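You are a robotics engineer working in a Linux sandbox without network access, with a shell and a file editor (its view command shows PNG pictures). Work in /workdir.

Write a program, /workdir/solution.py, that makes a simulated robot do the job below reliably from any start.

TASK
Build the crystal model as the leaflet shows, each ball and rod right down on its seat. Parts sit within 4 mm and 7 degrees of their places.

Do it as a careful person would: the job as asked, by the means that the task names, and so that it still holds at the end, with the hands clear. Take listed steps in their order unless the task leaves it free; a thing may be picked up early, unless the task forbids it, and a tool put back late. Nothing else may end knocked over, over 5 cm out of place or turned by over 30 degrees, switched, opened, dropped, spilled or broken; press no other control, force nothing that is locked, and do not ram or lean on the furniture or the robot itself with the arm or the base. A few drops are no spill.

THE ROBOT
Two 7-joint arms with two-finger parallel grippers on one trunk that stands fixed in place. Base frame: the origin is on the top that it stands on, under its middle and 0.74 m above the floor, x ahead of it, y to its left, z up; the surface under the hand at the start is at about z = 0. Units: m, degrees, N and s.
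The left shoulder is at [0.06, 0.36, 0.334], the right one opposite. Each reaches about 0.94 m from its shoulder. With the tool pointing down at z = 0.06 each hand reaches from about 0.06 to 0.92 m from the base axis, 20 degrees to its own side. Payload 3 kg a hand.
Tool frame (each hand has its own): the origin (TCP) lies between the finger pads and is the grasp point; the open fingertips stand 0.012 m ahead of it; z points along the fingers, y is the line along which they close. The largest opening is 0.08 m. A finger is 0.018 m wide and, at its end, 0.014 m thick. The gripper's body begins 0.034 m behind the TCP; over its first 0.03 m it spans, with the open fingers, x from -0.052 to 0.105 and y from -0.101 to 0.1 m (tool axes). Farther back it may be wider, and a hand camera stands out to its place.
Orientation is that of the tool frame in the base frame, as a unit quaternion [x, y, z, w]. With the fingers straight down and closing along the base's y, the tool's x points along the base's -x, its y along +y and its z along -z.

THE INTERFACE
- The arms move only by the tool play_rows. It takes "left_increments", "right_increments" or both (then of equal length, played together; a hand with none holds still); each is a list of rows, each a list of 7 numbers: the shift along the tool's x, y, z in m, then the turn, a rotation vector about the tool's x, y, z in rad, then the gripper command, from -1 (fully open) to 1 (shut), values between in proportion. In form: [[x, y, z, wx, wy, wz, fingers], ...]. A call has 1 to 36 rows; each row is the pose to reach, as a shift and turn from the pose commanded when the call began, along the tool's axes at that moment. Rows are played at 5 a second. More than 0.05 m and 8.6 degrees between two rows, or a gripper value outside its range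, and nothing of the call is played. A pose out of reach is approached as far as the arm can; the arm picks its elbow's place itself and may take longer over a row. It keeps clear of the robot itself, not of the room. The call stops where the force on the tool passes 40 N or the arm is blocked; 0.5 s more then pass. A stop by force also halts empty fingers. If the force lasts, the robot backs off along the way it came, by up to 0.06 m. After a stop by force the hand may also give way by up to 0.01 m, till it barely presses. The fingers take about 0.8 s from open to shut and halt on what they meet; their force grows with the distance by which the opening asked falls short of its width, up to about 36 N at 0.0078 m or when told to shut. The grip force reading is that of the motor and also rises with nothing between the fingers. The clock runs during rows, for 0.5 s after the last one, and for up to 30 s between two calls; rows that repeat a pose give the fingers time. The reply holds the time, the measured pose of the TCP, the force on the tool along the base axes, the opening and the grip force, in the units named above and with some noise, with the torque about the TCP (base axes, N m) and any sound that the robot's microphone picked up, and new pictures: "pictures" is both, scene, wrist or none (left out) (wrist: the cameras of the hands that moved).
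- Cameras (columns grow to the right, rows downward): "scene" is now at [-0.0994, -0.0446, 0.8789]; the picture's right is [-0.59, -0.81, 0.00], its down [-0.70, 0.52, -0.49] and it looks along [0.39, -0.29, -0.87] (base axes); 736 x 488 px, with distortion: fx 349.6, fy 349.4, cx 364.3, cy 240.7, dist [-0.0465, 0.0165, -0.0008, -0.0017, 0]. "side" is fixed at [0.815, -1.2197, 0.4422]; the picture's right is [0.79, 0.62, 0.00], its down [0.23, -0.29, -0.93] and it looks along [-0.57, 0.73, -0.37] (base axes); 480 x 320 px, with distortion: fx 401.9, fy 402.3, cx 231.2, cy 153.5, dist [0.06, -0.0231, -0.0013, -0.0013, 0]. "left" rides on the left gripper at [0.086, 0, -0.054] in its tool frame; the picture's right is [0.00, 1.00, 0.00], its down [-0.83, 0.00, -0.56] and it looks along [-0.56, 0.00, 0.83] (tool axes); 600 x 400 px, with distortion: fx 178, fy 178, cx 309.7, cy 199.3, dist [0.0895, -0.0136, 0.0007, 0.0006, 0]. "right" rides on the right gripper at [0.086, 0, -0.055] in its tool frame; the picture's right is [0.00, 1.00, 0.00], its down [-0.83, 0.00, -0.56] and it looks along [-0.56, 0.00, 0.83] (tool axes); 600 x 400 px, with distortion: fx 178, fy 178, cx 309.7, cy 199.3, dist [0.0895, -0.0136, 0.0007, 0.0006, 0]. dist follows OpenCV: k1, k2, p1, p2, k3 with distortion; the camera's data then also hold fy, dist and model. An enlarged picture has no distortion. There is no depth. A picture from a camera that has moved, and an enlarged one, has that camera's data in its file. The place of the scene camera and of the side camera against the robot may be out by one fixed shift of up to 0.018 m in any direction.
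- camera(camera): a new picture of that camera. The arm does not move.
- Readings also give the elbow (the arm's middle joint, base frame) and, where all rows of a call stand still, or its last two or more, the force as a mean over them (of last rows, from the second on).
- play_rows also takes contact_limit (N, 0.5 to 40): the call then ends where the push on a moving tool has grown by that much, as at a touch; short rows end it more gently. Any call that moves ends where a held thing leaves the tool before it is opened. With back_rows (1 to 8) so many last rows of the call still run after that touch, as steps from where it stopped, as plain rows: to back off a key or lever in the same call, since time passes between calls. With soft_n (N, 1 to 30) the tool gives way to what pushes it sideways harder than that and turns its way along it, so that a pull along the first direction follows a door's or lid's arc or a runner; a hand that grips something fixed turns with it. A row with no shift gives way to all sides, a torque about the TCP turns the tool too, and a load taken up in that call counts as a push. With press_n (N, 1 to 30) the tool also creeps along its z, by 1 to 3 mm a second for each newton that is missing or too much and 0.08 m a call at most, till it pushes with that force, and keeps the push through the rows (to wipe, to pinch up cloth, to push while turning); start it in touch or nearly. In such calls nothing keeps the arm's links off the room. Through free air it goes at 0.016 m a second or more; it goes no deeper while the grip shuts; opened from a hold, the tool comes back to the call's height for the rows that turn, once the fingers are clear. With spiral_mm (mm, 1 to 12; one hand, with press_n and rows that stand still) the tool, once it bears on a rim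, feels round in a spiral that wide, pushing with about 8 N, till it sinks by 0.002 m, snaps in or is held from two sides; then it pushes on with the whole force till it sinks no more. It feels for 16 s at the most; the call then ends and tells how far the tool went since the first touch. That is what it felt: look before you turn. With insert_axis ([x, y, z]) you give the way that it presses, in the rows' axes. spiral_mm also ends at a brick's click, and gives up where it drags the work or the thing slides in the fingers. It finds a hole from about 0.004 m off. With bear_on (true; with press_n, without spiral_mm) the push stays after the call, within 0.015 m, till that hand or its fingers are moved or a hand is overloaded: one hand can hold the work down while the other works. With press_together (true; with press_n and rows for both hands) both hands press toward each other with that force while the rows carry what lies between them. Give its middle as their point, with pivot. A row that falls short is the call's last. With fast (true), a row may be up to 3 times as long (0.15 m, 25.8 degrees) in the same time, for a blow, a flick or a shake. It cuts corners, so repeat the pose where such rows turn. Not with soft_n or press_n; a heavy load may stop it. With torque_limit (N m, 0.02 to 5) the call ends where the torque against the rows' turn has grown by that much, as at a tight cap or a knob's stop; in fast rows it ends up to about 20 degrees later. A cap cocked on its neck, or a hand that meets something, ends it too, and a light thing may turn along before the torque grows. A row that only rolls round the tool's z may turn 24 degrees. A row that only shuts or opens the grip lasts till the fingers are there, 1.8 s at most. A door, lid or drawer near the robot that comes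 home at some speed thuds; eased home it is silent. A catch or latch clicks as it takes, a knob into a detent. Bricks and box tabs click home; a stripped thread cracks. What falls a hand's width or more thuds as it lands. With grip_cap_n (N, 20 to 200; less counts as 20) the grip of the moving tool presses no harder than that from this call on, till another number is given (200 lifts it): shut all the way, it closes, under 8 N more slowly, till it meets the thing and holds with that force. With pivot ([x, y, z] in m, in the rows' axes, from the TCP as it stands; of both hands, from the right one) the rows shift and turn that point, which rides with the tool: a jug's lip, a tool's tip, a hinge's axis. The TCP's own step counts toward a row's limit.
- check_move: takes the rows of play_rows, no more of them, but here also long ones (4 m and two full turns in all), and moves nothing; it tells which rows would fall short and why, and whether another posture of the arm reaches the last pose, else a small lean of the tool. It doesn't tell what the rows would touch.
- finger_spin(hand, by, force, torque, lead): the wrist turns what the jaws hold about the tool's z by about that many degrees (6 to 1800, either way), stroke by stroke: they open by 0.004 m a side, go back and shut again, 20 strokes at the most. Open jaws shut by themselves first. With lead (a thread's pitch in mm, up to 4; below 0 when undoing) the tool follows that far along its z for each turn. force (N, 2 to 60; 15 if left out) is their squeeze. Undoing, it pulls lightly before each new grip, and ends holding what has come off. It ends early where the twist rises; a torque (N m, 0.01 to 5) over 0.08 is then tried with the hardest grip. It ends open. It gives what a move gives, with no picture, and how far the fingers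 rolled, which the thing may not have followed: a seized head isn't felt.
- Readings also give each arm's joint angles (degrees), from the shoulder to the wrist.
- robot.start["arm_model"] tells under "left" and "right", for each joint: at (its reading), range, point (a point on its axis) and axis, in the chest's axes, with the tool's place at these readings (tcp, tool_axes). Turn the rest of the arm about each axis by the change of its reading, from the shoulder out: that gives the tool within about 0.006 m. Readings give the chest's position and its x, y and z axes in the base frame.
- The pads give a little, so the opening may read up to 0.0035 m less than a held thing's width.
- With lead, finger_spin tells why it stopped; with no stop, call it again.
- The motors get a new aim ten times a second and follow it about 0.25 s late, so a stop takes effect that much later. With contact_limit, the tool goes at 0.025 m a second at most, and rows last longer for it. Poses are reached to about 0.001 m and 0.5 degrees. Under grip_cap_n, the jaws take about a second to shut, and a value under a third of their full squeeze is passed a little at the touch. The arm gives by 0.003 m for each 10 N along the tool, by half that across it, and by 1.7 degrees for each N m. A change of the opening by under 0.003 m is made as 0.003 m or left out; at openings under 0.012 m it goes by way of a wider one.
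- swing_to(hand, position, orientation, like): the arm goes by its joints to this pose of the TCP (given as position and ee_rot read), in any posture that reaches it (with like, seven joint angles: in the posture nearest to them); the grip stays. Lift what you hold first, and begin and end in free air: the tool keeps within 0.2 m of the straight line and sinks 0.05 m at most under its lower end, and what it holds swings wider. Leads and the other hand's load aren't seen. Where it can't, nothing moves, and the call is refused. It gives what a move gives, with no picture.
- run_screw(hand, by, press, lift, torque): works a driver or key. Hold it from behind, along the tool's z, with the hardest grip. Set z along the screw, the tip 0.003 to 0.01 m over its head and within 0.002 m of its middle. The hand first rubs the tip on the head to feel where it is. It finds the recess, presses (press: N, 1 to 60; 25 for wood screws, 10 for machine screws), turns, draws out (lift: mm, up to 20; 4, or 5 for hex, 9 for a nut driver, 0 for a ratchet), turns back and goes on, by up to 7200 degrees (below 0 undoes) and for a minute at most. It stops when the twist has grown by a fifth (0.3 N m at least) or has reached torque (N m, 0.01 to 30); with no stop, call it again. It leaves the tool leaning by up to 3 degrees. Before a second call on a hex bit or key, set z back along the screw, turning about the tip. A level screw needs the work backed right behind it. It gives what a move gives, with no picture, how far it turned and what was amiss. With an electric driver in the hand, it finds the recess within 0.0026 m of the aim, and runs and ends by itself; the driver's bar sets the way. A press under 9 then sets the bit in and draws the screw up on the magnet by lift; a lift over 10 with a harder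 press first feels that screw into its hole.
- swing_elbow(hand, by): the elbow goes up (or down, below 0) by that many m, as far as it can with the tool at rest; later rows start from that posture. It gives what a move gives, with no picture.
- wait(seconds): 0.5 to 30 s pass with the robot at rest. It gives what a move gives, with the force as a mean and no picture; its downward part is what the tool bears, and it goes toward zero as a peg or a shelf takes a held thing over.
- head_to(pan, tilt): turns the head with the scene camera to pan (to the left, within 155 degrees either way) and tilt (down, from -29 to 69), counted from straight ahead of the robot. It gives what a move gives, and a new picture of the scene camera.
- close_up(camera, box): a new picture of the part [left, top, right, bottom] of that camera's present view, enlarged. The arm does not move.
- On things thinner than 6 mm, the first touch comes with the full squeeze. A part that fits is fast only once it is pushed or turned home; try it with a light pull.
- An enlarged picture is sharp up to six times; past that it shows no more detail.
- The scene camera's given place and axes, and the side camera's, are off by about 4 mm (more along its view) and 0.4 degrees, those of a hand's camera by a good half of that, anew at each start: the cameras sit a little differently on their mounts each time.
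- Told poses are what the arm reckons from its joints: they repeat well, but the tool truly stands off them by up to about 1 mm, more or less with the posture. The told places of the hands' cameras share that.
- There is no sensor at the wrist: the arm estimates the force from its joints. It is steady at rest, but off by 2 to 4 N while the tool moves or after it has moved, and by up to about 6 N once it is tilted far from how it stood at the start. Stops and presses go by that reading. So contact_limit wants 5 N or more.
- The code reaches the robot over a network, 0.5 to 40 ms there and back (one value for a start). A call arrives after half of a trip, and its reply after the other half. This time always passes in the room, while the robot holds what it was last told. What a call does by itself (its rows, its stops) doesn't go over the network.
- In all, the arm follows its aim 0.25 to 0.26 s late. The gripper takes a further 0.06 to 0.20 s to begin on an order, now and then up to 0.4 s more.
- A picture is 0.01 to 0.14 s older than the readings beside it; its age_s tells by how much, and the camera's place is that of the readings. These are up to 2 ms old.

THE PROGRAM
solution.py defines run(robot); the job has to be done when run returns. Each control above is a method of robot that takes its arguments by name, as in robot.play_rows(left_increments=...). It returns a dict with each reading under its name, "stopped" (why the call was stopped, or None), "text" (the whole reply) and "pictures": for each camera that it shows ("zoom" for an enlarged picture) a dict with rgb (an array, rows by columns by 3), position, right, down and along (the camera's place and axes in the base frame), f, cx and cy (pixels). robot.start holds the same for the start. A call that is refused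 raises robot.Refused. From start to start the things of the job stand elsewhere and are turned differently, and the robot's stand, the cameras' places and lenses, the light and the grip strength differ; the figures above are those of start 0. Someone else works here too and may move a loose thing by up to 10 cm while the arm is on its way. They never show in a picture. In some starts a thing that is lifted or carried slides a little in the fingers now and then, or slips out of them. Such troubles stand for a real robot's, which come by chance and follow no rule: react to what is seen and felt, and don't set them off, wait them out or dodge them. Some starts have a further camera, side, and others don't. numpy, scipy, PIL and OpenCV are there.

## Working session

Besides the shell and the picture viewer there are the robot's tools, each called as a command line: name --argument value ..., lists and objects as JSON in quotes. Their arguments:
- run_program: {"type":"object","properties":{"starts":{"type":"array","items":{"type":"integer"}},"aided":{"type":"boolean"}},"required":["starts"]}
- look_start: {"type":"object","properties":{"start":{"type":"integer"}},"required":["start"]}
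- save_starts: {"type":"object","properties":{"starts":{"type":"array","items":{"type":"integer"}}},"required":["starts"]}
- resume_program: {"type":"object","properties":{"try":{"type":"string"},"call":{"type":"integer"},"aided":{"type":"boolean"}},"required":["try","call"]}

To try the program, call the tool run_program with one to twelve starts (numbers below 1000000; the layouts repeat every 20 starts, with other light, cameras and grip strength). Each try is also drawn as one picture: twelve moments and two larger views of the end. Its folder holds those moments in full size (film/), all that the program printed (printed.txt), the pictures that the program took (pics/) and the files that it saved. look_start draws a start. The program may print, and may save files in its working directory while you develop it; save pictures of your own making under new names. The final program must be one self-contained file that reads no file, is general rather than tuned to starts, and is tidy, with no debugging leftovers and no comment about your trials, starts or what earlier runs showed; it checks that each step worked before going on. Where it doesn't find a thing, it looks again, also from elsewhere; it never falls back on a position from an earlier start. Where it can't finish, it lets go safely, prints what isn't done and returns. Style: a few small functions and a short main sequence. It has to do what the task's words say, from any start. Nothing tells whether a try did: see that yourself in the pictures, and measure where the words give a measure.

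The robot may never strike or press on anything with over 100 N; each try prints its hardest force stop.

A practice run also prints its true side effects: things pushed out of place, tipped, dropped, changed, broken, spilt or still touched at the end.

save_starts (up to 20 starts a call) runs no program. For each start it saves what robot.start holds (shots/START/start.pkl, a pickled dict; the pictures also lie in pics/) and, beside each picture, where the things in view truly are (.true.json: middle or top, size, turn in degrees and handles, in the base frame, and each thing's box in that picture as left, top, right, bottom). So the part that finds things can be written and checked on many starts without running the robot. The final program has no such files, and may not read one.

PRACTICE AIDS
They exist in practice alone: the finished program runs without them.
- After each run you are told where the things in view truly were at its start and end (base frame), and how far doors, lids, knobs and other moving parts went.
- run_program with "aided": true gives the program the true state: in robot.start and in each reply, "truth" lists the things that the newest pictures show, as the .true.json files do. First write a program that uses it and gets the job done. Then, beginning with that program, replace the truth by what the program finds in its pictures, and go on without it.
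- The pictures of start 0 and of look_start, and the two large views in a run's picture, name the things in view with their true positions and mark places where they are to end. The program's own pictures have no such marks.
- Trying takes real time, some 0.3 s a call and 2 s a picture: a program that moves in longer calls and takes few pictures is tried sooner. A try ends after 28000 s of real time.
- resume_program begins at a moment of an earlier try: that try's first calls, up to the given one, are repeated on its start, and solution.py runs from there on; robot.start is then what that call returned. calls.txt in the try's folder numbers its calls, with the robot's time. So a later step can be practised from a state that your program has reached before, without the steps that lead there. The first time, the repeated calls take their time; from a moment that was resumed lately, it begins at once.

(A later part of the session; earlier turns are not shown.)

```bash
cd /workdir; cat src/d_arm.py src/e_plan.py
```

```text
# ---------------------------------------------------------------- the arm

SHOULDER = np.array([0.06, -0.36, 0.0])
DOWN = turn('y', 180)
WRIST = 0.207                   # from the TCP back to the wrist


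class Trouble(Exception):
    """A step did not go as planned."""


class Misgrip(Trouble):
    """The trouble lies in how the load is held; the table is as it was."""


def tool(yaw, tilt=0.0):
    """The fingers point down, then lean by tilt with the camera's side up."""
    return turn('z', yaw) @ DOWN @ turn('y', tilt)


def raised(pose, height):
    return pose[0] + height * UP, pose[1]


def radius(p):
    """The distance from the arm's column."""
    return norm((p - SHOULDER)[..., :2])


def wrist_yaw(p, R):
    """How far the hand is turned about the upright against its bearing from the arm's column."""
    upright = R @ DOWN.T
    yaw = np.arctan2(upright[..., 1, 0] - upright[..., 0, 1], upright[..., 0, 0] + upright[..., 1, 1])
    return (np.degrees(yaw) - heading(p - SHOULDER) + 135) % 360 - 135


def posture(p, R):
    """A pose as its distance and bearing from the arm's column, its height, its yaw against that bearing, and its lean."""
    bearing, yaw = heading(p - SHOULDER), wrist_yaw(p, R)
    return np.r_[radius(p), bearing, p[2], yaw, Rot.from_matrix(turn('z', -bearing - yaw) @ R @ DOWN.T).as_rotvec()]


def sweep(start, goal):
    """Poses from one pose to another, well round the column and within the wrist's travel."""
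    a, b = posture(*start), posture(*goal)
    first, last = (radius(p - WRIST * R[:, 2]) for p, R in (start, goal))
    count = int(max(norm(goal[0] - start[0]) / 0.03, abs(b[1] + b[3] - a[1] - a[3]) / 12, norm(b[4:] - a[4:]) / 0.2))
    poses = []
    for k, (r, bearing, z, yaw, *lean) in enumerate(np.linspace(a, b, count + 2)):
        R, out = turn('z', bearing + yaw) @ Rot.from_rotvec(lean).as_matrix() @ DOWN, turn('z', bearing)[:, 0]
        p, least = SHOULDER + r * out + z * UP, min(0.34, first + 0.02 * k, last + 0.02 * (count + 1 - k))
        poses.append((p + out * max(0.0, least - radius(p - WRIST * R[:, 2])), R))
    return poses


def in_steps(poses, step):
    """The way from the first pose through the others, by at most that step and 7 degrees at a time."""
    steps = []
    for (p0, R0), (p1, R1) in zip(poses, poses[1:]):
        spin = Rot.from_matrix(R0.T @ R1).as_rotvec()
        shares = np.linspace(0, 1, int(max(norm(p1 - p0) / step, np.degrees(norm(spin)) / 7)) + 2)[1:, None]
        steps += zip(p0 + shares * (p1 - p0), R0 @ Rot.from_rotvec(shares * spin).as_matrix())
    return steps


HUB = np.array([0.46, -0.53, 0.38]), tool(0, 19)        # in free air; here the arm changes its posture
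DETOUR = 5                                              # the cost of taking a load there


class Linkage:
    """Foresees the postures of the arm, which follows its tool with the least motion of its joints."""

    def __init__(self, start):
        model, chest = start['arm_model']['right'], np.array(start['chest axes'])
        self.zero, self.limits = np.radians(model['at']), np.radians(model['range']).T
        self.points = start['chest position'] + np.vstack([model['point'], model['tcp']]) @ chest
        self.axes, self.R = model['axis'] @ chest, (model['tool_axes'] @ chest).T
        self.postures = np.radians([(-23 - roll, -5, roll, 118, 0, 86, -23) for roll in range(-60, 61, 15)])
        for _ in range(6):
            self.postures = self.step(self.postures, *HUB)[0]

    def step(self, q, p, R):
        """Move each row of joint angles toward a pose; also returns how tight it was for the arm."""
        turns = [Rot.from_rotvec(np.outer(a, axis)).as_matrix() for a, axis in zip((q - self.zero).T, self.axes)]
        frames = np.array(list(itertools.accumulate(turns, np.matmul)))
        links, axes = (np.einsum('jnab,jb->jna', frames, v) for v in (np.diff(self.points, axis=0), self.axes))
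        levers = np.cumsum(links[::-1], axis=0)[::-1]
        J = np.dstack([np.cross(axes, levers), axes]).transpose(1, 2, 0)
        way = np.c_[p - self.points[0] - levers[0], Rot.from_matrix(R @ (frames[-1] @ self.R).swapaxes(1, 2)).as_rotvec()]
        free = np.ones(q.shape, bool)
        for _ in range(2):
            JT = J.swapaxes(1, 2) * free[..., None]
            wish = q + (JT @ np.linalg.solve(J @ JT + 2e-5 * np.eye(6), way[..., None]))[..., 0]
            moved = np.clip(wish, *self.limits)
            free &= moved == wish
        left = way - np.einsum('nij,nj->ni', J, moved - q)
        elbow, wrist = self.points[0] + links[:3].sum(axis=0), links[:5].sum(axis=0)
        astray = box_distance(elbow, ((-0.06, -1, 0.44), (1, -0.2, 1)))
        folded = np.maximum(0.185 - np.minimum(norm(wrist - 0.07 * axes[1]), norm(wrist + 0.07 * axes[1])), 0)
        cramped = np.maximum(1 - np.minimum(moved - self.limits[0], self.limits[1] - moved) / 0.14, 0)
        return moved, norm(np.c_[astray / 0.028, folded / 0.013, cramped, left[:, :3] / 0.001, left[:, 3:] / 0.007])

    def hardship(self, q, poses):
        """For each posture to start from, how hard the way through the poses is. It is infinite where a joint runs out,
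        the wrist comes near the shoulder, or the elbow near the wall behind, the trunk or the things on the table."""
        worst, travel = np.zeros(len(q)), 0
        for pose in in_steps(poses, 0.015):
            before, (q, tight) = q, self.step(q, *pose)
            worst, travel = np.maximum(worst, tight), travel + norm(q - before)
        return np.where(worst < 1.6, 2 * worst ** 2 + 0.1 * travel, np.inf)


class Arm:
    """The right arm with its camera, and what it holds (in the tool's axes)."""

    def __init__(self, robot):
        self.robot, self.state, self.linkage = robot, robot.start, Linkage(robot.start)
        self.opening, self.load, self.mount = 0.08, None, np.zeros(6)
        self.lens = robot.start['pictures'].get('right') or robot.camera(camera='right')['pictures']['right']
        self.eye = Thing('camera', *camera_pose(self.lens)).seen_from(*self.pose)

    @property
    def pose(self):
        return np.array(self.state['right_position']), Rot.from_quat(self.state['right_ee_rot']).as_matrix()

    @property
    def gap(self):
        return self.state['right_finger_gap']

    def held(self):
        return [self.load.moved(*self.pose)] if self.load else []

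    def note(self, reply):
        """Take in the readings after a move."""
        self.state = reply
        if self.load and self.gap < 0.4 * self.load.shape.width:
            kind, self.load = self.load.kind, None
            raise Trouble(f'the {kind} slipped out of the fingers')

    def rows(self, poses):
        p0, R0 = self.pose
        fingers, spin, rows = float(np.clip(1 - self.opening / 0.04, -1, 1)), np.zeros(3), []
        for p, R in poses:
            short = Rot.from_matrix(R0.T @ R).as_rotvec()
            spin = min(short, short - 2 * np.pi * unit(short), key=lambda way: norm(way - spin))
            rows.append([*((p - p0) @ R0).tolist(), *spin.tolist(), fingers])
        return rows

    def play(self, poses, **limits):
        self.note(self.robot.play_rows(right_increments=self.rows(poses), **limits))

    def follow(self, poses, step=0.04, **limits):
        """Go through the poses, by at most step a row, and come to rest; returns why it was stopped, if it was."""
        steps = in_steps([self.pose, *poses, poses[-1]], step)
        while steps:
            turned = np.array([norm(row[3:6]) for row in self.rows(steps[:36])])
            count = int(np.argmax(np.r_[turned > 2.8, True]))
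            self.play(steps[:count], **limits)
            if self.state['stopped']:
                return self.state['stopped']
            p, R = steps[count - 1]
            if 'out of reach' in self.state['text'] and norm(self.pose[0] - p) + 0.1 * norm((self.pose[1] - R).ravel()) > 0.005:
                raise Trouble('a pose was out of reach')
            steps = steps[count:]
        return None

    def move(self, poses, step=0.04, **limits):
        stopped = self.follow(poses, step, **limits)
        if stopped:
            raise Trouble(f'a move was stopped: {stopped}')

    def hardship(self, poses):
        return self.linkage.hardship(np.radians([self.state['right_joint angles']]), [self.pose] + poses)[0]

    def reaches(self, poses):
        """Whether the arm can go through these poses from where it is."""
        keys = [poses[i] for i in np.unique(np.linspace(0, len(poses) - 1, 36).round().astype(int))]
        try:
            return 'every row is in reach' in self.robot.check_move(right_increments=self.rows(keys))['text']
        except self.robot.Refused:
            return False

    def swing(self, joints):
        """Take up another posture at the hub."""
        with suppress(self.robot.Refused):
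            self.note(self.robot.swing_to(hand='right', position=HUB[0].tolist(), like=np.degrees(joints).tolist(),
                                          orientation=Rot.from_matrix(HUB[1]).as_quat().tolist()))

    def grip(self, opening):
        self.opening = opening
        self.play([self.pose] * 2)

    def picture(self, box, in_the_way=()):
        p, R = self.pose
        fingers = [p + block(*corners) @ R.T for corners in hand_boxes(self.gap)[:5]]
        fingers += [thing.at(cloud) for thing in in_the_way for cloud, _ in thing.shape.solids]
        reply = self.robot.close_up(camera='right', box=[int(edge) for edge in box])
        return View(reply['pictures']['zoom'], self.mount, fingers)

    def look(self, points, margin=6):
        """An enlarged picture of the part of the camera's view that holds these points."""
        q = self.eye.moved(*self.pose).local(points)
        xy = np.clip(q[:, :2] / np.maximum(q[:, 2:], 0.01), -1.5, 1.5)
        squared, k = np.sum(xy ** 2, axis=1, keepdims=True), self.lens.get('dist', (0, 0))
        uv = self.lens['f'] * xy * (1 + k[0] * squared + k[1] * squared ** 2) + [self.lens['cx'], self.lens['cy']]
        size = np.array(self.lens['rgb'].shape[1::-1])
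        low, high = np.clip(uv.min(axis=0) - margin, 0, size), np.clip(uv.max(axis=0) + margin, 0, size)
        half = size * np.clip(np.max((high - low) / size), 1 / 6, 1) / 2
        middle = np.clip((low + high) / 2, half, size - half)
        return self.picture([*(middle - half), *(middle + half)])

    def viewpoint(self, target, yaw, tilt, distance):
        """The pose from which the camera has the target a little above the middle of its picture."""
        R = tool(yaw, tilt)
        return target - R @ (self.eye.p + distance * self.eye.R @ unit(np.array([0, -0.4, 1]))), R


# ---------------------------------------------------------------- choosing grips and ways

OPENING = {'green ball': 0.05, 'red ball': 0.048, 'stemmed ball': 0.048, 'centre rod': 0.024, 'corner rod': 0.024,
           'frame': 0.016}


def clearance(P, R, gap, things, load=None):
    """For each pose, the room that the gripper and its load have among the things; flat tops count 2 mm more."""
    boxes, spheres = hand_boxes(gap), np.vstack([np.zeros((0, 4))] + [t.beads() for t in things])
    spheres = spheres[box_distance(spheres[:, :3], (P.min(axis=0), P.max(axis=0))) < 0.33]
    local = spheres[:, :3] @ R - P[:, None] @ R
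    pose, sphere = np.nonzero((np.abs(local[..., 0] - 0.025) < 0.13) & (np.abs(local[..., 1]) < 0.15) & (local[..., 2] < 0.06))
    room = np.full(len(P), 0.04)
    np.minimum.at(room, pose, np.min([box_distance(local[pose, sphere], box) for box in boxes], axis=0) - spheres[sphere, 3])
    own = np.vstack([np.c_[block(*box), np.full(8, -0.002)] for box in boxes] + ([load.beads()] if load else []))
    for bead in load.beads()[::2] if load else ():
        room = np.minimum(room, np.min(norm(local - bead[:3]) - spheres[:, 3], axis=1, initial=1) - bead[3])
    points = P[:, None] + own[:, :3] @ R.transpose(0, 2, 1)
    heights = [points[..., 2]] + [box_distance(t.local(points), t.shape.box) for t in things if t.shape.box is not None]
    return np.minimum(room, np.min(np.array(heights) - own[:, 3], axis=(0, 2)))


def strain(P, R):
    """How awkward each pose is for the arm: 0 for an easy one, infinite beyond its travel."""
    wrist, yaw = radius(P - WRIST * R[..., 2]), wrist_yaw(P, R)
    cost = (np.maximum(0.3 - wrist, 0) / 0.03) ** 2 + (np.maximum(wrist - 0.68, 0) / 0.05) ** 2 + ((yaw - 40) / 150) ** 4
    cost += (np.maximum(0.135 - radius(P + R @ [0.11, 0, -0.06]), 0) / 0.015) ** 2      # the camera nears the column
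    possible = (wrist > 0.262) & (yaw > -98) & (yaw < 178) & (R[:, 2, 2] < 0.3) & (np.abs(R[:, 2, 1]) < 0.55)
    possible &= P[:, 1] < 0.17
    return np.where(possible, cost + 3 * np.abs(R[:, 2, 1]), np.inf)


def hand_poses(load, part, things):
    """The poses that have the load where that part is and can be reached from above, each after its cost."""
    if part.kind == 'frame':
        turns = part.R @ turn('z', np.arange(0, 360, 90)[:, None])
    else:
        slant = turn('z', heading(part.axis)) @ turn('y', angle(part.axis, UP))
        turns = slant @ turn('z', np.arange(0, 360, 10)[:, None])
    if part.kind != 'stemmed ball' and part.axis[2] < 0.9:      # either end can be its top
        turns = np.vstack([turns, turns @ turn('x', 180)])
    R = turns @ load.R.T
    P = part.p - R @ load.p
    cost = strain(P, R)
    P, R, cost = P[cost < np.inf], R[cost < np.inf], cost[cost < np.inf]

    def room(among, lifts):
        stack = np.vstack([P + lift * UP for lift in lifts]), np.vstack([R] * len(lifts))
        return clearance(*stack, OPENING[part.kind], among).reshape(len(lifts), -1).min(axis=0)

    if not len(P):
        return []
    free = room([t for t in things if t is not part], (0, 0.02, 0.05))
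    cost += 3 * (np.maximum(0.014 - free, 0) / 0.01) ** 2 + 5 * (free < 0.004)
    good = (free > 0.002) & (room([part], (0.006, 0.012, 0.02, 0.03)) > 0.001)
    return [(cost[i], (P[i], R[i])) for i in np.argsort(cost) if good[i]]


def holds(kind):
    """The ways in which the fingers can hold a part of that kind, as its poses in the tool's axes.
    Only the corners of the pads can take a rod off a flat top."""
    shape, part = SHAPES[kind], Thing(kind, np.zeros(3))
    spots, tilts, rolls, pads = [(0, 0, shape.hold)], range(-72, 100, 6), (0, -10, 10, -18, 18), [(0, 0.003), (0, 0.008)]
    if shape.hold:
        rolls, pads = [0], [(0, 0.003), (0, 0.007), (0.006, 0.009)]
    if kind == 'frame':
        spots, tilts, rolls, pads = [(0, 0.07, 0), (0, -0.07, 0)], (0, 8, 15, 28), [0], [(0, 0.005), (0, 0.0095)]
    turns = [(tool(0, tilt) @ turn('x', roll), np.sign(tilt)) for tilt in tilts for roll in rolls]
    return [part.seen_from(spot - R @ (side * x, 0, z), R) for R, side in turns for spot in spots for x, z in pads]


def awkwardness(load):
    """A hold is the worse the more the hand leans, the shallower it is and the less of the load the camera sees."""
    cost = (angle(load.axis, -UP) / 60) ** 2 + 0.3 * (load.axis[0] < -0.1)
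    spot = min(norm(load.at([(0, y, load.shape.hold) for y in (-0.07, 0, 0.07)])))
    cost += np.interp(spot, (0.005, 0.007, 0.008, 0.0095), (0, 0.5, 0.5, 2))
    if load.shape.stems:
        tilt = np.degrees(np.arctan2(load.axis[0], -load.axis[2]))
        cost += np.clip((tilt - 19) / 8, 0, 2) ** 2
    return cost


def yaw_cost(a, b):
    return abs(wrist_yaw(*a) - wrist_yaw(*b)) / 400


def transfers(parts, goal, things):
    """Plans (cost, part, grip, load, placing) to bring a part to the goal; parts maps each to a cost of its own."""
    fixed = [t for t in things if t not in parts or norm(t.p - goal.p) > 0.12]
    options = [(load, hand_poses(load, goal, fixed)[:3]) for load in holds(goal.kind)]
    options = sorted((o for o in options if o[1]), key=lambda o: awkwardness(o[0]) + o[1][0][0])
    plans, counts = [], dict.fromkeys(parts, 0)
    for (load, placings), part in itertools.product(options, parts):
        if counts[part] < 14:
            grips = hand_poses(load, part, things)[:3]
            counts[part] += bool(grips)
            plans += [(parts[part] + awkwardness(load) + a + b + yaw_cost(grip, placing), part, grip, load, placing)
                      for a, grip in grips for b, placing in placings]
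    return sorted(plans, key=lambda plan: plan[0])


def ranked(options, toil):
    """Options, each led by its cost, in the order of that plus their toil, which is only worked out as far as needed."""
    waiting = []
    for option in sorted(options, key=lambda option: option[0]):
        waiting = sorted(waiting + [(option[0] + toil(*option), option)], key=lambda pair: pair[0])
        while waiting and waiting[0][0] < option[0] + 1.2:
            yield waiting.pop(0)[1]
    yield from (option for total, option in waiting if total < np.inf)


def seat_pose(load, goal, R):
    """The pose of the hand, turned as little as can be from R, that has its load at the goal."""
    R = align(R @ load.axis, goal.axis) @ R
    if load.kind == 'frame':
        R = turn('z', (heading(goal.R[:, 0]) - heading(R @ load.R[:, 0]) + 45) % 90 - 45) @ R
    return goal.p - R @ load.p, R


def route(start, goal, gap, things, load=None):
    """Poses that lead straight up from the start, across as low as leaves room, and straight down to the goal."""
    P, R = map(np.array, zip(*sweep(start, goal)))
    while P[:, 2].min() < 0.42 and clearance(P, R, gap, things, load).min() < 0.028:
        P[:, 2] = np.maximum(P[:, 2], P[:, 2].min() + 0.015)
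    across = list(zip(P, R))
    return across[:1] + across + across[-1:] + [goal]
```

```bash
cd /workdir; cat src/f_job.py
```

```text
# ---------------------------------------------------------------- the bench


@dataclass
class Bench:
    """What is known of the table: the plates, the loose parts and the parts on their seats."""
    arm: Arm
    plates: dict = field(default_factory=dict)
    loose: list = field(default_factory=list)
    built: dict = field(default_factory=dict)
    filled: set = field(default_factory=set)        # every seat that has had its part
    failures: int = 0                               # with the part that is in the fingers

    @property
    def things(self):
        return [*self.plates.values(), *self.built.values(), *self.loose]

    def goal(self, seat):
        return Thing(seat.kind, self.plates[seat.plate].at(seat.spot), self.plates[seat.plate].R)

    def next_seats(self):
        """The empty seats of the first unfinished step; the nearest, where the arm needs most room, comes first."""
        empty = next(filter(None, ([seat for seat in step if seat not in self.built] for step in LEAFLET)), [])
        return sorted(empty, key=lambda seat: radius(self.goal(seat).p))

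    def spare_seats(self, kinds):
        free = [seat for seat in SPARE if seat.kind in kinds and all(distance(self.goal(seat), t) > 0.003 for t in self.loose)]
        return sorted(free, key=lambda seat: -radius(self.goal(seat).p))[:3]

    def route(self, stops, load, without=None):
        """The way from each of these poses to the next."""
        gap, things = max(self.arm.opening, self.arm.gap), [t for t in self.things if t is not without]
        return [pose for a, b in zip(stops, stops[1:]) for pose in route(a, b, gap, things, load)]

    def toil(self, stops, load, without=None):
        """How hard it is for the arm, in its best posture, to get to these poses in turn and away again."""
        way, linkage = self.route([HUB, *stops, HUB], load, without), self.arm.linkage
        return linkage.hardship(linkage.postures, [HUB] + way).min()


def go(bench, goal, work=(), onward=None):
    """Travel to the goal, in a posture in which the arm can also go through the poses of its work there and on from it.
    Returns whether there was such a way. With a load, the posture is only changed where it has to be."""
    arm = bench.arm
    rest = [*work, goal] + (onward or bench.route([goal, HUB], arm.load))
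    direct = arm.hardship(bench.route([arm.pose, goal], arm.load) + rest)
    fresh = arm.linkage.hardship(arm.linkage.postures, [HUB] + bench.route([HUB, goal], arm.load) + rest)
    step = 0.03 if arm.load else 0.045
    if direct > fresh.min() + (DETOUR if arm.load else 0.5):
        arm.move(bench.route([arm.pose, HUB], arm.load), step)
        arm.swing(arm.linkage.postures[fresh.argmin()])
    way = bench.route([arm.pose, goal], arm.load)
    if arm.hardship(way + rest) == np.inf or not arm.reaches(way + [*work] * 3):
        return False
    arm.move(way, step)
    return True


def visit(bench, poses):
    """Bring the hand to each of these poses that is free and in reach, from the nearer end of the row."""
    arm = bench.arm
    for p, R in min(poses, poses[::-1], key=lambda row: norm(row[0][0] - arm.pose[0])):
        free = p[1] < 0.12 and clearance(p[None], R[None], arm.gap, bench.things, arm.load)[0] > 0.02
        if free and go(bench, (p, R)):
            yield


def look_round(bench, thing, margin):
    """Enlarged pictures of a thing from three sides."""
    arm, bearing = bench.arm, heading(thing.p - SHOULDER)
    poses = [arm.viewpoint(thing.p, bearing + yaw, tilt, 0.4) for yaw, tilt in ((-65, 30), (0, 40), (75, 30))]
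    return [arm.look(extent(thing, margin)) for _ in visit(bench, poses)]


def overview(bench, spread, jitter):
    """Pictures of the whole work area from above, from a zigzag of places that widens with the spread."""
    arm, middle = bench.arm, bench.plates['base'].p[0] if bench.plates else 0.32
    row = np.linspace(-0.95, -0.13, 5) if spread % 2 else np.linspace(-1.02, 0, 6)
    poses = [arm.viewpoint(np.array([middle - 0.055, y + jitter, 0]), 0, 19 - 4.5 * spread * (-1) ** i, 0.46)
             for i, y in enumerate(row)]
    return [arm.picture((170, top, 430, top + 173), arm.held()) for _ in visit(bench, poses) for top in (0, 85)]


def second_look(bench, part):
    """A part that isn't upright, as enlarged pictures show it; or None."""
    views, others = look_round(bench, part, 0.025), [t for t in bench.things if t is not part]
    if len(views) < 2:
        return part
    return identify(Thing(part.shape.colour, part.p), views, others) if part.shape.radius else find_rod(views, others, part)


def calibrate(bench, views):
    """Find how the camera sits on the hand, from views of the base from several sides."""
    base = find_square(views, 'base', [])
    if not base:
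        raise Trouble('the base was not found')
    views = look_round(bench, base, 0.012) + views
    for reach in (0.006, 0.002):
        fit([base], views, [base], (0.005, 0.005, 0.001), (0, 0, 2), reach, mount=bench.arm.mount)


def standing_rods(bench, views):
    """The corner rods that stand, upright or a little aslant, in the rack or on a seat that still counts as empty."""
    places = [bench.goal(seat) for seat in SPARE + bench.next_seats() if seat.kind == 'corner rod']
    ways, shares = WAYS[angle(WAYS, UP) < 11], {}
    for rod in (rod for rod in places if all(distance(rod, t) > 0 for t in bench.loose)):
        foot = rod.p - 0.058 * UP
        way = ways[shaft_contrast(views, bench.things, foot + 0.01 * ways, foot + 0.105 * ways).argmax()]
        aslant = Thing(rod.kind, foot + 0.058 * way, align(UP, way))
        upright, leaning = (fit([t], views, bench.things + [t], (0.001, 0.001, 0.0005), t is aslant, 0.002) for t in (rod, aslant))
        shares[rod if upright > leaning - 0.12 else aslant] = max(upright, leaning - 0.12)
    return sorted((rod for rod in shares if shares[rod] > 0.5), key=shares.get, reverse=True)[:missing(bench, 'corner rod')]


def missing(bench, kind):
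    """How many parts of that kind are not accounted for."""
    wanted = sum(seat.kind == kind for step in LEAFLET for seat in step)
    return wanted - sum(t.kind == kind for t in bench.things + bench.arm.held())


def leaflet_wall(tray):
    """The leaflet leans back behind the tray; this slab stands in front of wherever it may be."""
    R, foot = turn('y', 68), np.array([tray.at(tray.shape.marks[0][0])[:, 0].min() - 0.015, -0.75, 0])
    return Thing('leaflet', foot - R @ [0.14, 0, 0.1], R)


def find_plates(bench, views, scene):
    plates = {kind: find_square(views, kind, scene, bench.plates.get(kind)) for kind in PLATES}
    for kind, plate in plates.items():
        if not plate:
            raise Trouble(f'the {kind} was not found')
    if bench.plates:
        quarters = np.round((heading(bench.plates['base'].R[:, 0]) - heading(plates['base'].R[:, 0])) / 90)
        plates['base'].R = plates['base'].R @ turn('z', 90 * quarters)
    bench.plates = dict(plates, leaflet=leaflet_wall(plates['tray']))


def take_stock(bench, views):
    """Work out from these views where everything is, and which of the seated parts are still on their seats."""
    def unseated(parts):
        return [b for b in balls if all(norm(b.p - t.p) > 0.012 for t in parts if t.shape.radius)]

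    def present(part):
        found = any(norm(b.p - part.p) < 0.003 for b in balls)
        return found or fit([part], views, scene, 0.001, 0.5) > 0.3

    balls = [ball for colour in CHROMA for ball in find_balls(views, colour)]
    find_plates(bench, views, [*bench.built.values(), *unseated(bench.built.values())])
    seated = {seat: bench.goal(seat) for seat in bench.filled}
    scene = [*bench.plates.values(), *seated.values(), *unseated(seated.values())]
    bench.built = {seat: bench.goal(seat) for seat, part in seated.items() if present(part)}
    bench.loose = unseated(bench.built.values())
    bench.loose = list(filter(None, [identify(b, views, [t for t in bench.things if t is not b]) for b in bench.loose]))
    if missing(bench, 'frame'):
        bench.loose += filter(None, [find_frame(views, bench.things)])
    if missing(bench, 'corner rod') > 0:
        bench.loose += standing_rods(bench, views)
    while missing(bench, 'corner rod') > 0 and (rod := find_rod(views, bench.things)):
        bench.loose.append(rod)


def survey(bench, attempt):
    """Look over the table, from more and more places till all parts are accounted for."""
    views = []
    for spread in (1, 2, 3):
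        views += overview(bench, spread, 0.02 * ((attempt + 1) % 3 - 1))
        if len(views) < 6:
            raise Trouble('the arm could not look over the table')
        if not bench.arm.mount.any():
            calibrate(bench, views)
        take_stock(bench, views)
        if not any(missing(bench, kind) for kind in OPENING):
            break
    askew = [t for t in bench.loose if t.kind != 'frame' and t.axis[2] < (0.9999 if t.shape.radius else 0.95)]
    bench.loose = list(filter(None, [second_look(bench, t) if t in askew else t for t in bench.loose]))


# ---------------------------------------------------------------- looking closely

def close_ups(arm, thing):
    """Enlarged pictures of a part: of its ball, its ends or its eyes."""
    shape = thing.shape
    heights = [0] * bool(shape.radius) + [0.014 - shape.foot] * bool(shape.stems) + [shape.foot - 0.01] * bool(shape.hold)
    spots = [((0, 0, z), 0.021) for z in heights] or [((*at, 0), 0.035) for at in CORNERS]
    return [arm.look(thing.at(spot) + r * WAYS) for spot, r in spots]


def spot_part(bench, part):
    """Look again where a loose part lies."""
    before, views = part.copy(), close_ups(bench.arm, part)
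    twist = (0.3, 0.3, 2) if part.axis[2] > 0.9999 else 3
    for reach in (0.003, 0.007):
        part.p, part.R = before.p, before.R
        share = fit([part], views, bench.things, (0.002, 0.002, 0.0007), twist, reach)
        if share > 0.6:
            break
    if share < 0.4 or norm(part.p - before.p) > 0.008:
        raise Trouble(f'the {part.kind} is not where it was')


def rocked(frame):
    """The frame tipped a little either way about each of its sides."""
    sides = [(frame.at((*at, 0)), frame.R @ turn('z', 90 * i)) for i, at in enumerate(EDGES)]
    return [frame.seen_from(p, R).moved(p, R @ turn('y', tip)) for p, R in sides for tip in (-5, -2.5, 2.5, 5)]


def slips(bench, part, views):
    """Guesses at how a part may lie after it has slid or swung in the fingers. A rod that points at the camera
    shows too little to be borne out."""
    p, R = bench.arm.pose
    if part.shape.width < 0.02:
        shifts = ([-s * part.axis for s in np.arange(-0.012, 0.033, 0.004)] if part.shape.hold else
                  [R @ (x, 0, z) for x in np.arange(-0.024, 0.025, 0.008) for z in (0, 0.005)])
        guesses = [part.moved(shift).seen_from(p, R).moved(p, R @ turn('y', pitch))
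                   for shift in shifts for pitch in range(-24, 25, 4 if part.shape.hold else 8)]
        return [t for t in guesses if not part.shape.hold or 13 < angle(t.axis, views[0].p - t.p) < 167]
    ball = Thing(part.shape.colour, part.p)
    fit([ball], views, bench.things + [ball], 0.005, 0, 0.008)
    part, ways = Thing(part.kind, ball.p, part.R), WAYS[angle(WAYS, part.axis) < 50]
    if part.shape.stems:
        return aim_stem(part, views, bench.things, ways)
    swung = [part.turned(R @ turn('y', pitch) @ R.T) for pitch in range(-45, 46, 10)]
    return [aim_bore(part, views, bench.things, ways, held=True)[0]] + swung


def spot_load(bench):
    """Look how the part lies in the fingers; where it isn't as expected, search for it."""
    arm = bench.arm

    def match(part, views, slack=1):
        share = fit([part], views, bench.things + [part], slack * np.array([0.0012, 0.0007, 0.0012]),
                    slack * np.array([1.5, 2, 1.5]), 0.003 + 0.001 * slack, arm.pose[1])
        if part.shape.stems or not part.shape.radius:
            return share
        plain, = bore_contrast(part, views, bench.things, part.axis[None], held=True)
        return share - 0.3 + np.clip(2 * plain, 0, 0.3)

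    def settle(part, views, slack):
        merits = {part: match(part, views, slack)}
        if part.kind == 'frame' and merits[part] < 0.85:
            merits.update((guess, match(guess, views)) for guess in rocked(part))
        return max(merits.items(), key=lambda pair: pair[1])

    expected, = arm.held()
    views = close_ups(arm, expected)
    part, merit = settle(expected.copy(), views, 1)
    if merit < (0.86 if part.shape.hold else 0.72):
        views.append(arm.look(extent(part, 0.025)))
        guess = max(slips(bench, expected, views), key=lambda guess: match(guess, views, 2))
        other, other_merit = settle(guess, close_ups(arm, guess), 2)
        if other_merit > merit + 0.05:
            part, merit = other, other_merit
    if merit < 0.35:
        raise Misgrip(f'the {part.kind} was not made out in the fingers')
    arm.load = part.seen_from(*arm.pose)


def spot_seat(bench, seat):
    """Look again where the seat's plate stands with all that is on it, most closely at the seat."""
    arm, goal, plate = bench.arm, bench.goal(seat), bench.plates[seat.plate]
    socket, before = goal.p - (goal.shape.foot - seat.depth) * UP, plate.p
    views = [arm.look(extent(plate)), arm.look(socket + block([-0.03] * 3, [0.03, 0.03, 0.01]))]
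    body = [plate] + [part for other, part in bench.built.items() if other.plate == seat.plate]
    share = fit(body, views, bench.things + arm.held(), (0.002, 0.002, 0.0007), (0, 0, 0.7))
    if share < 0.4 or norm(plate.p - before) > 0.006:
        raise Trouble(f'the {plate.kind} is not where it was')
    if goal.shape.stems:
        fit(body, views[1:], bench.things + arm.held(), (0.001, 0.001, 0), 0, 0.0015, near=socket)


# ---------------------------------------------------------------- taking and seating a part

def urgency(bench, part):
    """A cost for each part: those that have strayed onto the base go first, then those that crowd the frame."""
    on_base = np.abs(bench.plates['base'].local(part.p)[:2]).max() < 0.12
    return -10 * on_base + sum(30 * norm(part.p - t.p) for t in bench.loose if t.kind == 'frame' and not part.shape.stems)


def reach_for(bench, targets):
    """Bring the open hand above a part that can go to the first of these seats; returns it, its grip and the load."""
    def toil(_, part, grip, load, placing):
        return sum(bench.toil(stops, load, part) for stops in ([[grip, placing]] if direct else [[grip], [placing]]))

    for seat, direct in itertools.product(targets, (True, False)):
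        parts = {t: urgency(bench, t) for t in bench.loose if t.kind == seat.kind}
        bench.arm.opening = OPENING[seat.kind]
        for _, part, grip, load, placing in ranked(transfers(parts, bench.goal(seat), bench.things)[:180:3], toil):
            above = raised(grip, max(extent(part, 0.035)[:, 2].max() - grip[0][2], 0.05))
            if go(bench, above, [grip], bench.route([above, *[placing] * direct, HUB], load, part)):
                return part, grip, load
    raise Trouble(f'no {targets[0].kind} was found that can be brought to its seat')


def take(bench, targets):
    """Pick up a part for one of these seats."""
    arm = bench.arm
    part, grip, load = reach_for(bench, targets)
    hand, planned = Thing('hand', *grip).seen_from(part.p, part.R), load.moved(*grip).seen_from(part.p, part.R)
    if part.kind != 'corner rod' or part.axis[2] > 0.95:        # a lying rod's outline is lost among its shadows
        spot_part(bench, part)
    hand = hand.moved(part.p, part.R)
    arm.move([raised((hand.p, hand.R), 0.025)], 0.02)
    arm.move([(hand.p, hand.R)], 0.005, contact_limit=10)
    arm.grip(0)
    if abs(arm.gap + 0.0015 - part.shape.width) > 0.003:
        raise Trouble(f'the fingers missed the {part.kind}')
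    bench.loose.remove(part)
    bench.failures = 0
    arm.load = planned.moved(part.p, part.R).seen_from(*arm.pose)
    arm.load.p[1] = load.p[1]
    arm.move([raised(arm.pose, 0.012), raised(arm.pose, 0.05)], 0.012)


def carry(bench, targets):
    """Bring the load to above the first of these seats that it can get to; returns that seat."""
    def toil(_, pose):
        direct = arm.hardship(bench.route([arm.pose, pose, HUB], arm.load))
        return direct if direct < np.inf else DETOUR + bench.toil([pose], arm.load)

    arm = bench.arm
    spot_load(bench)
    for seat in (seat for seat in targets if seat.kind == arm.load.kind):
        for _, pose in ranked(hand_poses(arm.load, bench.goal(seat), bench.things), toil):
            if go(bench, raised(pose, seat.depth + 0.04), [pose]):
                return seat
    raise Misgrip(f'the {arm.load.kind} cannot be brought to a seat as it is held')


def line_up(bench, seat, nudge):
    """Bring the load to just above its seat by sight, nudged toward the camera; returns the pose that seats it."""
    arm = bench.arm
    for height in (0.012, 0.003):
        spot_load(bench)
        if angle(arm.held()[0].axis, UP) > 8:
            raise Misgrip(f'the {seat.kind} has swung in the fingers')
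        spot_seat(bench, seat)
        p, R = seat_pose(arm.load, bench.goal(seat), arm.pose[1])
        if clearance(p[None], R[None], OPENING[seat.kind], bench.things)[0] < 0:
            raise Misgrip(f'there is no room to seat the {seat.kind} as it is held')
        pose = p + nudge * unit(R @ arm.eye.p * [1, 1, 0]), R
        arm.move([raised(pose, seat.depth + height + 0.005), raised(pose, seat.depth + height)], 0.005, contact_limit=14)
    return pose


def press_home(bench, seat, pose):
    """Lower the load till it bears firmly; returns how far short of its seat it then is."""
    arm = bench.arm
    for limit in (12, 24):
        if not arm.follow([raised(pose, -0.01)], 0.003, contact_limit=limit):
            return np.inf
        short = arm.pose[0][2] - pose[0][2]
        if not 0.002 < short < seat.depth - 0.003:
            break
    if short < 0.005:
        spot_load(bench)
        part, = arm.held()
        short = max(norm(part.p - bench.goal(seat).p), angle(part.axis, UP) / 2000)
    return short


def put(bench, seat):
    """Put the load on its seat, let it go and see that it sits there."""
    arm, side = bench.arm, 1
    for nudge in (0, 0.0015, -0.0015, 0.003, -0.003):
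        pose = line_up(bench, seat, side * nudge)
        short = press_home(bench, seat, pose)
        if short < 0.0035:
            break
        if not nudge and short < seat.depth:
            side = -1
        arm.move([raised(arm.pose, 0.012), raised(pose, seat.depth + 0.025)], 0.008)
    else:
        raise Misgrip(f'the {seat.kind} did not go onto its seat')
    arm.load, part = None, bench.goal(seat)
    bench.loose.append(part)
    arm.grip(OPENING[seat.kind])
    arm.move([raised(arm.pose, 0.01), raised(arm.pose, 0.06)], 0.015)
    share = fit([part], close_ups(arm, part), bench.things, (0.001, 0.001, 0.002), 1.5)
    if share < 0.45 or norm(part.p - bench.goal(seat).p) > 0.0035:
        raise Trouble(f'the {seat.kind} does not sit on its seat')
    if seat in SPARE:
        raise Trouble(f'the {seat.kind} had to be set down on the way')
    bench.loose.remove(part)
    bench.built[seat] = bench.goal(seat)
    bench.filled.add(seat)


def set_down(bench):
    """Lay the load down at a free spot, best between the tray's rails, where nothing rolls away."""
    arm, tray = bench.arm, bench.plates['tray']
    others = [t for t in bench.things if t is not tray]
    spots = [tray.at((x, y, TRAY_TOP)) for y in (0, 0.09, -0.09) for x in (-0.03, -0.08, 0.02, 0.07)]
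    for spot, yaw in itertools.product(spots, (0, 90, -60, 150)):
        R = tool(heading(spot - SHOULDER) + yaw)
        spheres = arm.load.moved(np.zeros(3), R).beads()
        p = spot - [*spheres[:, :2].mean(axis=0), min(-0.012, np.min(spheres[:, 2] - spheres[:, 3]))]
        if clearance(p[None], R[None], 0.05, others, arm.load)[0] > 0.004 and go(bench, (p + 0.04 * UP, R), [(p, R)]):
            arm.follow([(p - 0.005 * UP, R)], 0.004, contact_limit=8)
            kind, arm.load = arm.load.kind, None
            raise Trouble(f'the {kind} had to be laid down on the way')
    raise Trouble(f'no free spot was found for the {arm.load.kind}')


# ---------------------------------------------------------------- the job

def make_room(arm):
    """Park the left hand aside, and stretch the right arm till its elbow is well off the wall behind."""
    start = arm.robot.start
    way = ([0.52, 0.42, 0.38] - np.array(start['left_position'])) @ Rot.from_quat(start['left_ee_rot']).as_matrix()
    shifts = np.linspace(0 * way, way, int(norm(way) / 0.04) + 2)[1:]
    arm.note(arm.robot.play_rows(left_increments=[[*shift.tolist(), 0, 0, 0, -1] for shift in shifts]))
    p, R = arm.pose
    arm.follow([(p + max(0.43 - radius(p), 0) * unit((p - SHOULDER) * [1, 1, 0]), R)])


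def build(bench):
    """Fill the empty seats in the leaflet's order. A part that keeps failing as it is held is put by and taken anew."""
    arm = bench.arm
    while empty := bench.next_seats():
        spare = bench.spare_seats({thing.kind for thing in empty + arm.held()})
        if not arm.load:
            take(bench, empty + spare)
        if bench.failures > 1 + bool(spare):
            set_down(bench)
        put(bench, carry(bench, spare if bench.failures > 1 else empty + spare))


def back_off(arm):
    """Get clear of the work after a trouble."""
    with suppress(Trouble):
        if not arm.load:
            arm.grip(max(arm.gap + 0.008, 0.024))
        p, R = arm.pose
        ways = (in_steps([(p, R), (p + 0.06 * UP + out * unit(p - SHOULDER) * [1, 1, 0], R)], 0.015) for out in (0, 0.015, 0.03, 0.06))
        for way in itertools.islice(filter(arm.reaches, ways), 1):
            arm.follow(way)


def run(robot):
    bench, trouble = Bench(Arm(robot)), None
    make_room(bench.arm)
    for attempt in range(30):
        try:
            if not isinstance(trouble, Misgrip):
                survey(bench, attempt)
            if not bench.next_seats():
                print('The model is built.')
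                return
            trouble = None
            build(bench)
        except Trouble as error:
            print(f'Trying again: {error}.')
            trouble, bench.failures = error, bench.failures + 1
            back_off(bench.arm)
        if bench.failures > 7:
            break
    if bench.arm.load:
        with suppress(Trouble):
            set_down(bench)
        back_off(bench.arm)
    print('Not on its seat:', ', '.join(seat.kind for step in LEAFLET for seat in step if seat not in bench.built))
```

View /workdir/runs/022_start40/film.png

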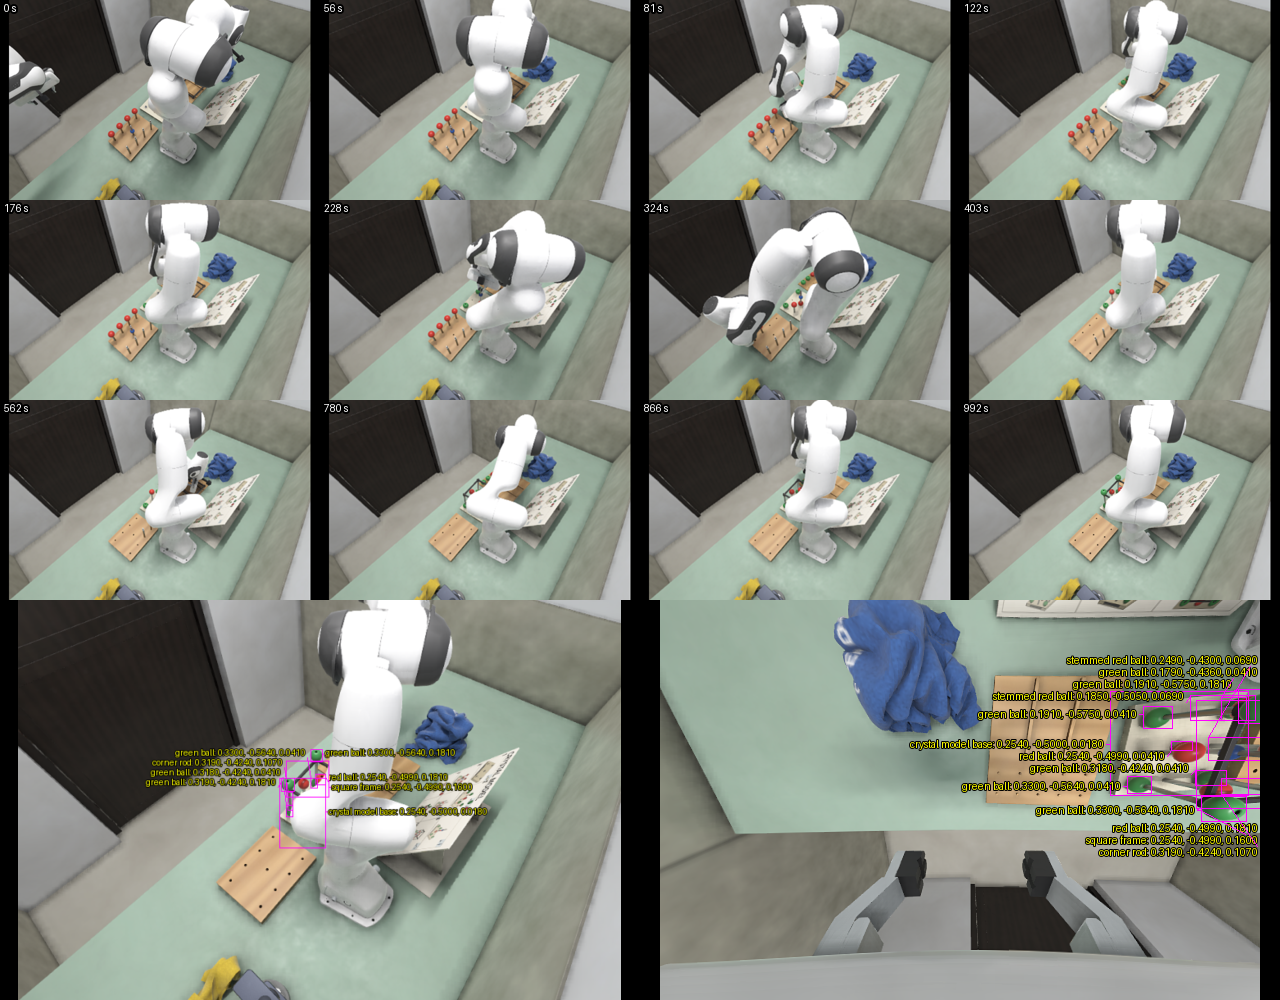

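```bash
cd /workdir; python3 dev/sum.py 022 40 48; cat dev/wrap.py; cat dev/ov.py
```

```text
022_start40 elb -0.07  |S ?#6 gr re gr gr gr ce st st st st co(18.4,0.9) ?#114 ?#119 ?#124 ?#129 ?#134 ?#139 ?#144 ?#149 ?#154 ?#159 
   [ 459  523.6] (18.3,17.6,17.1,7.0,inf) TROUBLE in put : the corner rod did not go onto its seat
   ?#164 ?#167 
   [ 473  534.7] TROUBLE in put : the corner rod has swung in the fingers
   ?#170 
   [ 480  543.6] TROUBLE in carry : the corner rod cannot be brought to a seat as it is held
   [ 512  595.9] #172 SHAFTS cpu 3.1 corner rod (209.2 -770.5 22.0) tilt 81 head 23
   #173 S {} built 11 ['corner rod (209.2 -770.5 22.0) tilt 81 head 23 ']
   [ 518  617.4] #174 SHAFTS cpu 0.1 corner rod (211.3 -768.8 24.3) tilt 79 head 23
   ?#177 ?#180 ?#185 ?#190 ?#195 co(19.0,1.8) ?#203 co co fr ?#232 ?#239 gr(3.0) re gr gr gr |S 
   [ 819  938.2] TROUBLE in take : no stemmed ball was found that can be brought to its seat
   |S 
   [ 844  991.5] END cpu 245
022_start48 elb -0.07  |S 
   [  34   61.0] TROUBLE in take : the green ball is not where it was
   |S gr gr re gr gr ce st ?#75 st st st ?#107 co co co ?#139 co 
   [ 472  522.4] TROUBLE in carry : the frame cannot be brought to a seat as it is held
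   [ 478  524.3] TROUBLE in carry : the frame cannot be brought to a seat as it is held
   [ 484  526.2] TROUBLE in carry : the frame cannot be brought to a seat as it is held
   |S fr gr gr re gr gr |S 
   [ 690  753.5] END cpu 126


# ================= development wrapper =================
import pickle as _pk, time as _tm, sys as _sys, os as _os, traceback as _tb
_LOGF=open('log.txt','w'); _REC=[]; _S={'n':0,'t':0,'truth':[],'fit':0}
def _log(*a):
    print(f"[{_S['n']:4d} {_S['t']:6.1f}]",*a,file=_LOGF); _LOGF.flush()
def _mm(v): return '('+' '.join(f'{x*1e3:.1f}' for x in v)+')'
class _Robot:
    def __init__(s,r): s._r=r; s.start=r.start; s.Refused=r.Refused
    def __getattr__(s,name):
        f=getattr(s._r,name)
        def g(**k):
            _S['n']+=1
            try: r=f(**k)
            except s._r.Refused as e:
                _log('REFUSED',name,e); _S['n']-=1; raise
            if 'clock' in r: _S['t']=r['clock']
            if r.get('truth'): _S['truth']=r['truth']
            extra=[l[:160] for l in r['text'].split('\n') if l and not l.startswith(('left_','right_','chest','head','clock','right joints allow','stopped in'))]
            if name in ('swing_elbow','swing_to') or name=='play_rows' and 'right_increments' in k:
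                err=''
                if 'goal' in _S:
                    (p,R),ld=_S.pop('goal'); p1,R1=np.array(r['right_position']),Rot.from_quat(r['right_ee_rot']).as_matrix(); tip=ld.at([0,0,-ld.shape.foot]) if ld else np.zeros(3)
                    err='err '+_mm(p1-p)+(' tip '+_mm(p1+R1@tip-p-R@tip) if ld else '')
                _log('  play' if name=='play_rows' else '  '+name,len(k.get('right_increments',())),k.get('contact_limit',''),_mm(r['right_position']),err,'F',r['right_force'],'gap',r['right_finger_gap'],'q',np.round(r['right_joint angles']).astype(int),'elb',np.round(r['right_elbow'],2),(r['stopped'] or '')[:70],extra or '')
            elif name=='check_move' and 'every row is in reach' not in r['text']: _log('  check',r['text'][:260].replace('\n',' '))
            elif name=='close_up': r['pictures']['zoom']['call']=_S['n']
            return r
        return g
_P0=Arm.play
def _play(s,poses,**k):
    _S['goal']=poses[-1],s.load; return _P0(s,poses,**k)
Arm.play=_play
_V0=View.__init__
def _vinit(s,picture,mount,fingers=()):
    _V0(s,picture,mount,fingers); s.meta={k:v for k,v in picture.items() if k!='rgb'}; s.mount=mount
View.__init__=_vinit
def _pack(t): return (t.kind,t.p.copy(),t.R.copy())
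def _truth(t):
    key={'base':'base','frame':'frame','stemmed ball':'stemmed'}.get(t.kind,t.kind); c=t.at([0,0,{'base':.018,'stemmed ball':-.0415}.get(t.kind,0)])
    T=[x for x in _S['truth'] if key in x['name'] and (t.kind!='red ball' or 'stemmed' not in x['name']) and norm(np.array(x['centre'])-c)<.025]
    return f"true-est {_mm(np.array(T[0]['centre'])-c)} tilt {T[0]['tilt']}" if T else ''
_fit0=fit
def fit(things,views,scene,shift,twist,reach=0.003,axes=np.eye(3),mount=None,near=None):
    who=_sys._getframe(1).f_code.co_name; b=things[0].copy()
    rec=dict(who=who,n=_S['n'],things=[scene.index(t) if t in scene else _pack(t) for t in things],scene=[_pack(t) for t in scene],views=[(v.meta,v.fingers,v.mount.copy()) for v in views],args=(shift,twist,reach,axes,None,near))
    s=_fit0(things,views,scene,shift,twist,reach,axes,mount,near); t=things[0]
    rec['after']=[_pack(x) for x in things]; rec['share']=s
    if who=='match': who='spot_load' if _sys._getframe(2).f_code.co_name=='settle' else ''; rec['who']=who
    if who in ('calibrate','spot_load','spot_part','spot_seat','put'):
        _REC.append(rec); _log(f'#{len(_REC)-1}',who+'*'*(near is not None),t.kind,f'share {s:.2f} d',_mm((t.p-b.p)@axes),'rot',np.round(np.degrees(Rot.from_matrix(t.R@b.R.T).as_rotvec())@axes,1),f'tilt {angle(t.axis,UP):.1f}',_truth(t))
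    return s
def _wrap(name,after=None):
    f=globals()[name]
    def g(*a,**k):
        t=_tm.process_time()
        try: r=f(*a,**k)
        except Trouble as e:
            _log('TROUBLE in',name,':',e); raise
        if after: after(a,r,_tm.process_time()-t)
        return r
    globals()[name]=g
def _keep(who,views,things):
    _REC.append(dict(who=who,n=_S['n'],views=[(v.meta,v.fingers,v.mount.copy()) for v in views],scene=[_pack(x) for x in things],things=[],after=[])); return f'#{len(_REC)-1}'
def _desc(x): return f'{x.kind} {_mm(x.p)} tilt {angle(x.axis,UP):.0f} head {heading(x.axis):.0f} {_truth(x)}'
def _stock(a,r,t):
    b=a[0]; _log(_keep('stock',a[1],b.things),f'STOCK cpu {t:.1f} mount',_mm(b.arm.mount),'missing',{k:missing(b,k) for k in OPENING if missing(b,k)},'built',len(b.built),[_desc(x) for x in b.loose if angle(x.axis,UP)>2])
_wrap('take_stock',_stock)
_id0=identify
def identify(ball,views,scene):
    r=_id0(ball,views,scene)
    if _sys._getframe(1).f_code.co_name=='second_look': _log(_keep('second',views,scene+[r]*bool(r)),'SECOND',r and _desc(r))
    return r
_wrap('find_rod',lambda a,r,t:_log(_keep('shafts',a[0],a[1]+[r]*bool(r)),f'SHAFTS cpu {t:.1f}',r and _desc(r)))
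_wrap('slips',lambda a,r,t:_log(_keep('slips',a[2],a[0].things+[a[1]]),'SEARCH',a[1].kind))
import json as _js
_START=_os.getcwd().rsplit('start',1)[-1]; _SAB=_js.loads('''@SAB@''').get(_START,[]); _CNT={}
def _took(a,r,t):
    b=a[0]; arm=b.arm; k=arm.load.kind; _CNT[k]=_CNT.get(k,0)+1; ax=arm.load.axis
    _log(f'TOOK {k} cpu {t:.1f} posture',np.round(posture(*arm.pose),2),'load',_mm(arm.load.p),f'tilt {np.degrees(np.arctan2(ax[0],-ax[2])):.0f} roll {np.degrees(np.arcsin(ax[1])):.0f}')
    for kind,n,d,tilt in _SAB:
        if kind==k and n==_CNT[k]:
            p,R=arm.pose; arm.move([(p+np.array(d),R@turn('y',tilt))],0.01); arm.load=None; arm.grip(OPENING[k]); _log('SABOTAGE',k); raise Trouble('practice drop')
_wrap('take',_took)
_wrap('put',lambda a,r,t:_log(f'PUT {a[1].kind} {len(a[0].built)} cpu {t:.1f} posture',np.round(posture(*a[0].arm.pose),2)))
_wrap('press_home',lambda a,r,t:_log(f'  short {r*1e3:.1f}'))
for _n in ('carry','survey'): _wrap(_n)
_run0=run
def run(robot):
    np.set_printoptions(suppress=True,linewidth=200)
    try: _run0(_Robot(robot))
    except Exception:
        _log(_tb.format_exc()); raise
    finally: _log(f'END cpu {_tm.process_time():.0f}'); _pk.dump(_REC,open('rec.pkl','wb'))
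# usage: ov.py RUN COLS WIDTH idx... [-g gain] : overlay of fits (after) on their views
import sys; sys.path.insert(0,'/workdir/dev')
from vis import *
def recs(run): return pickle.load(open(f'/workdir/runs/{run}/rec.pkl','rb'))
import os
def zooms(run): return sorted(glob.glob(f'/workdir/runs/{run}/pics/*_zoom.png'),key=lambda f:int(os.path.basename(f).split('_')[0]))
def views_of(run,r):
    out=[]
    for meta,fingers,mount in r['views']:
        f=zooms(run)[meta['k']] if 'k' in meta else zooms(run)[[int(l.split()[0]) for l in open(f'/workdir/runs/{run}/calls.txt') if 'close_up' in l].index(meta['call'])]
        rgb=cv2.imread(f)[...,::-1].copy()
        v=View(dict(meta,rgb=rgb),mount,fingers); v.rgb=rgb; out.append(v)
    return out
def scene_of(r,after=True):
    scene=[Thing(*x) for x in r['scene']]
    things=[scene[t] if isinstance(t,int) else Thing(*t) for t in r['things']]
    if after:
        for t,a in zip(things,r['after']): t.p,t.R=a[1],a[2]
    return things,scene
if __name__=='__main__':
    a=sys.argv[1:]; gain=1; raw='-r' in a
    if raw: a.remove('-r')
    if '-g' in a: i=a.index('-g'); gain=float(a[i+1]); del a[i:i+2]
    run,cols,w=a[0],int(a[1]),int(a[2]); R=recs(run); ims=[]
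    for s in a[3:]:
        i,_,sel=s.partition(':'); r=R[int(i)]; things,scene=scene_of(r); V=views_of(run,r)
        if sel: V=[V[int(k)] for k in sel.split(',')]
        for v in V:
            im=draw(v,[] if raw else (things or [t for t in scene if t.kind!='leaflet']),scene,gain=gain)
            cv2.putText(im,f"#{i} {r['who']}",(8,30),0,1,(0,255,255),2); ims.append(im)
    mont(ims,cols,w=w)
```

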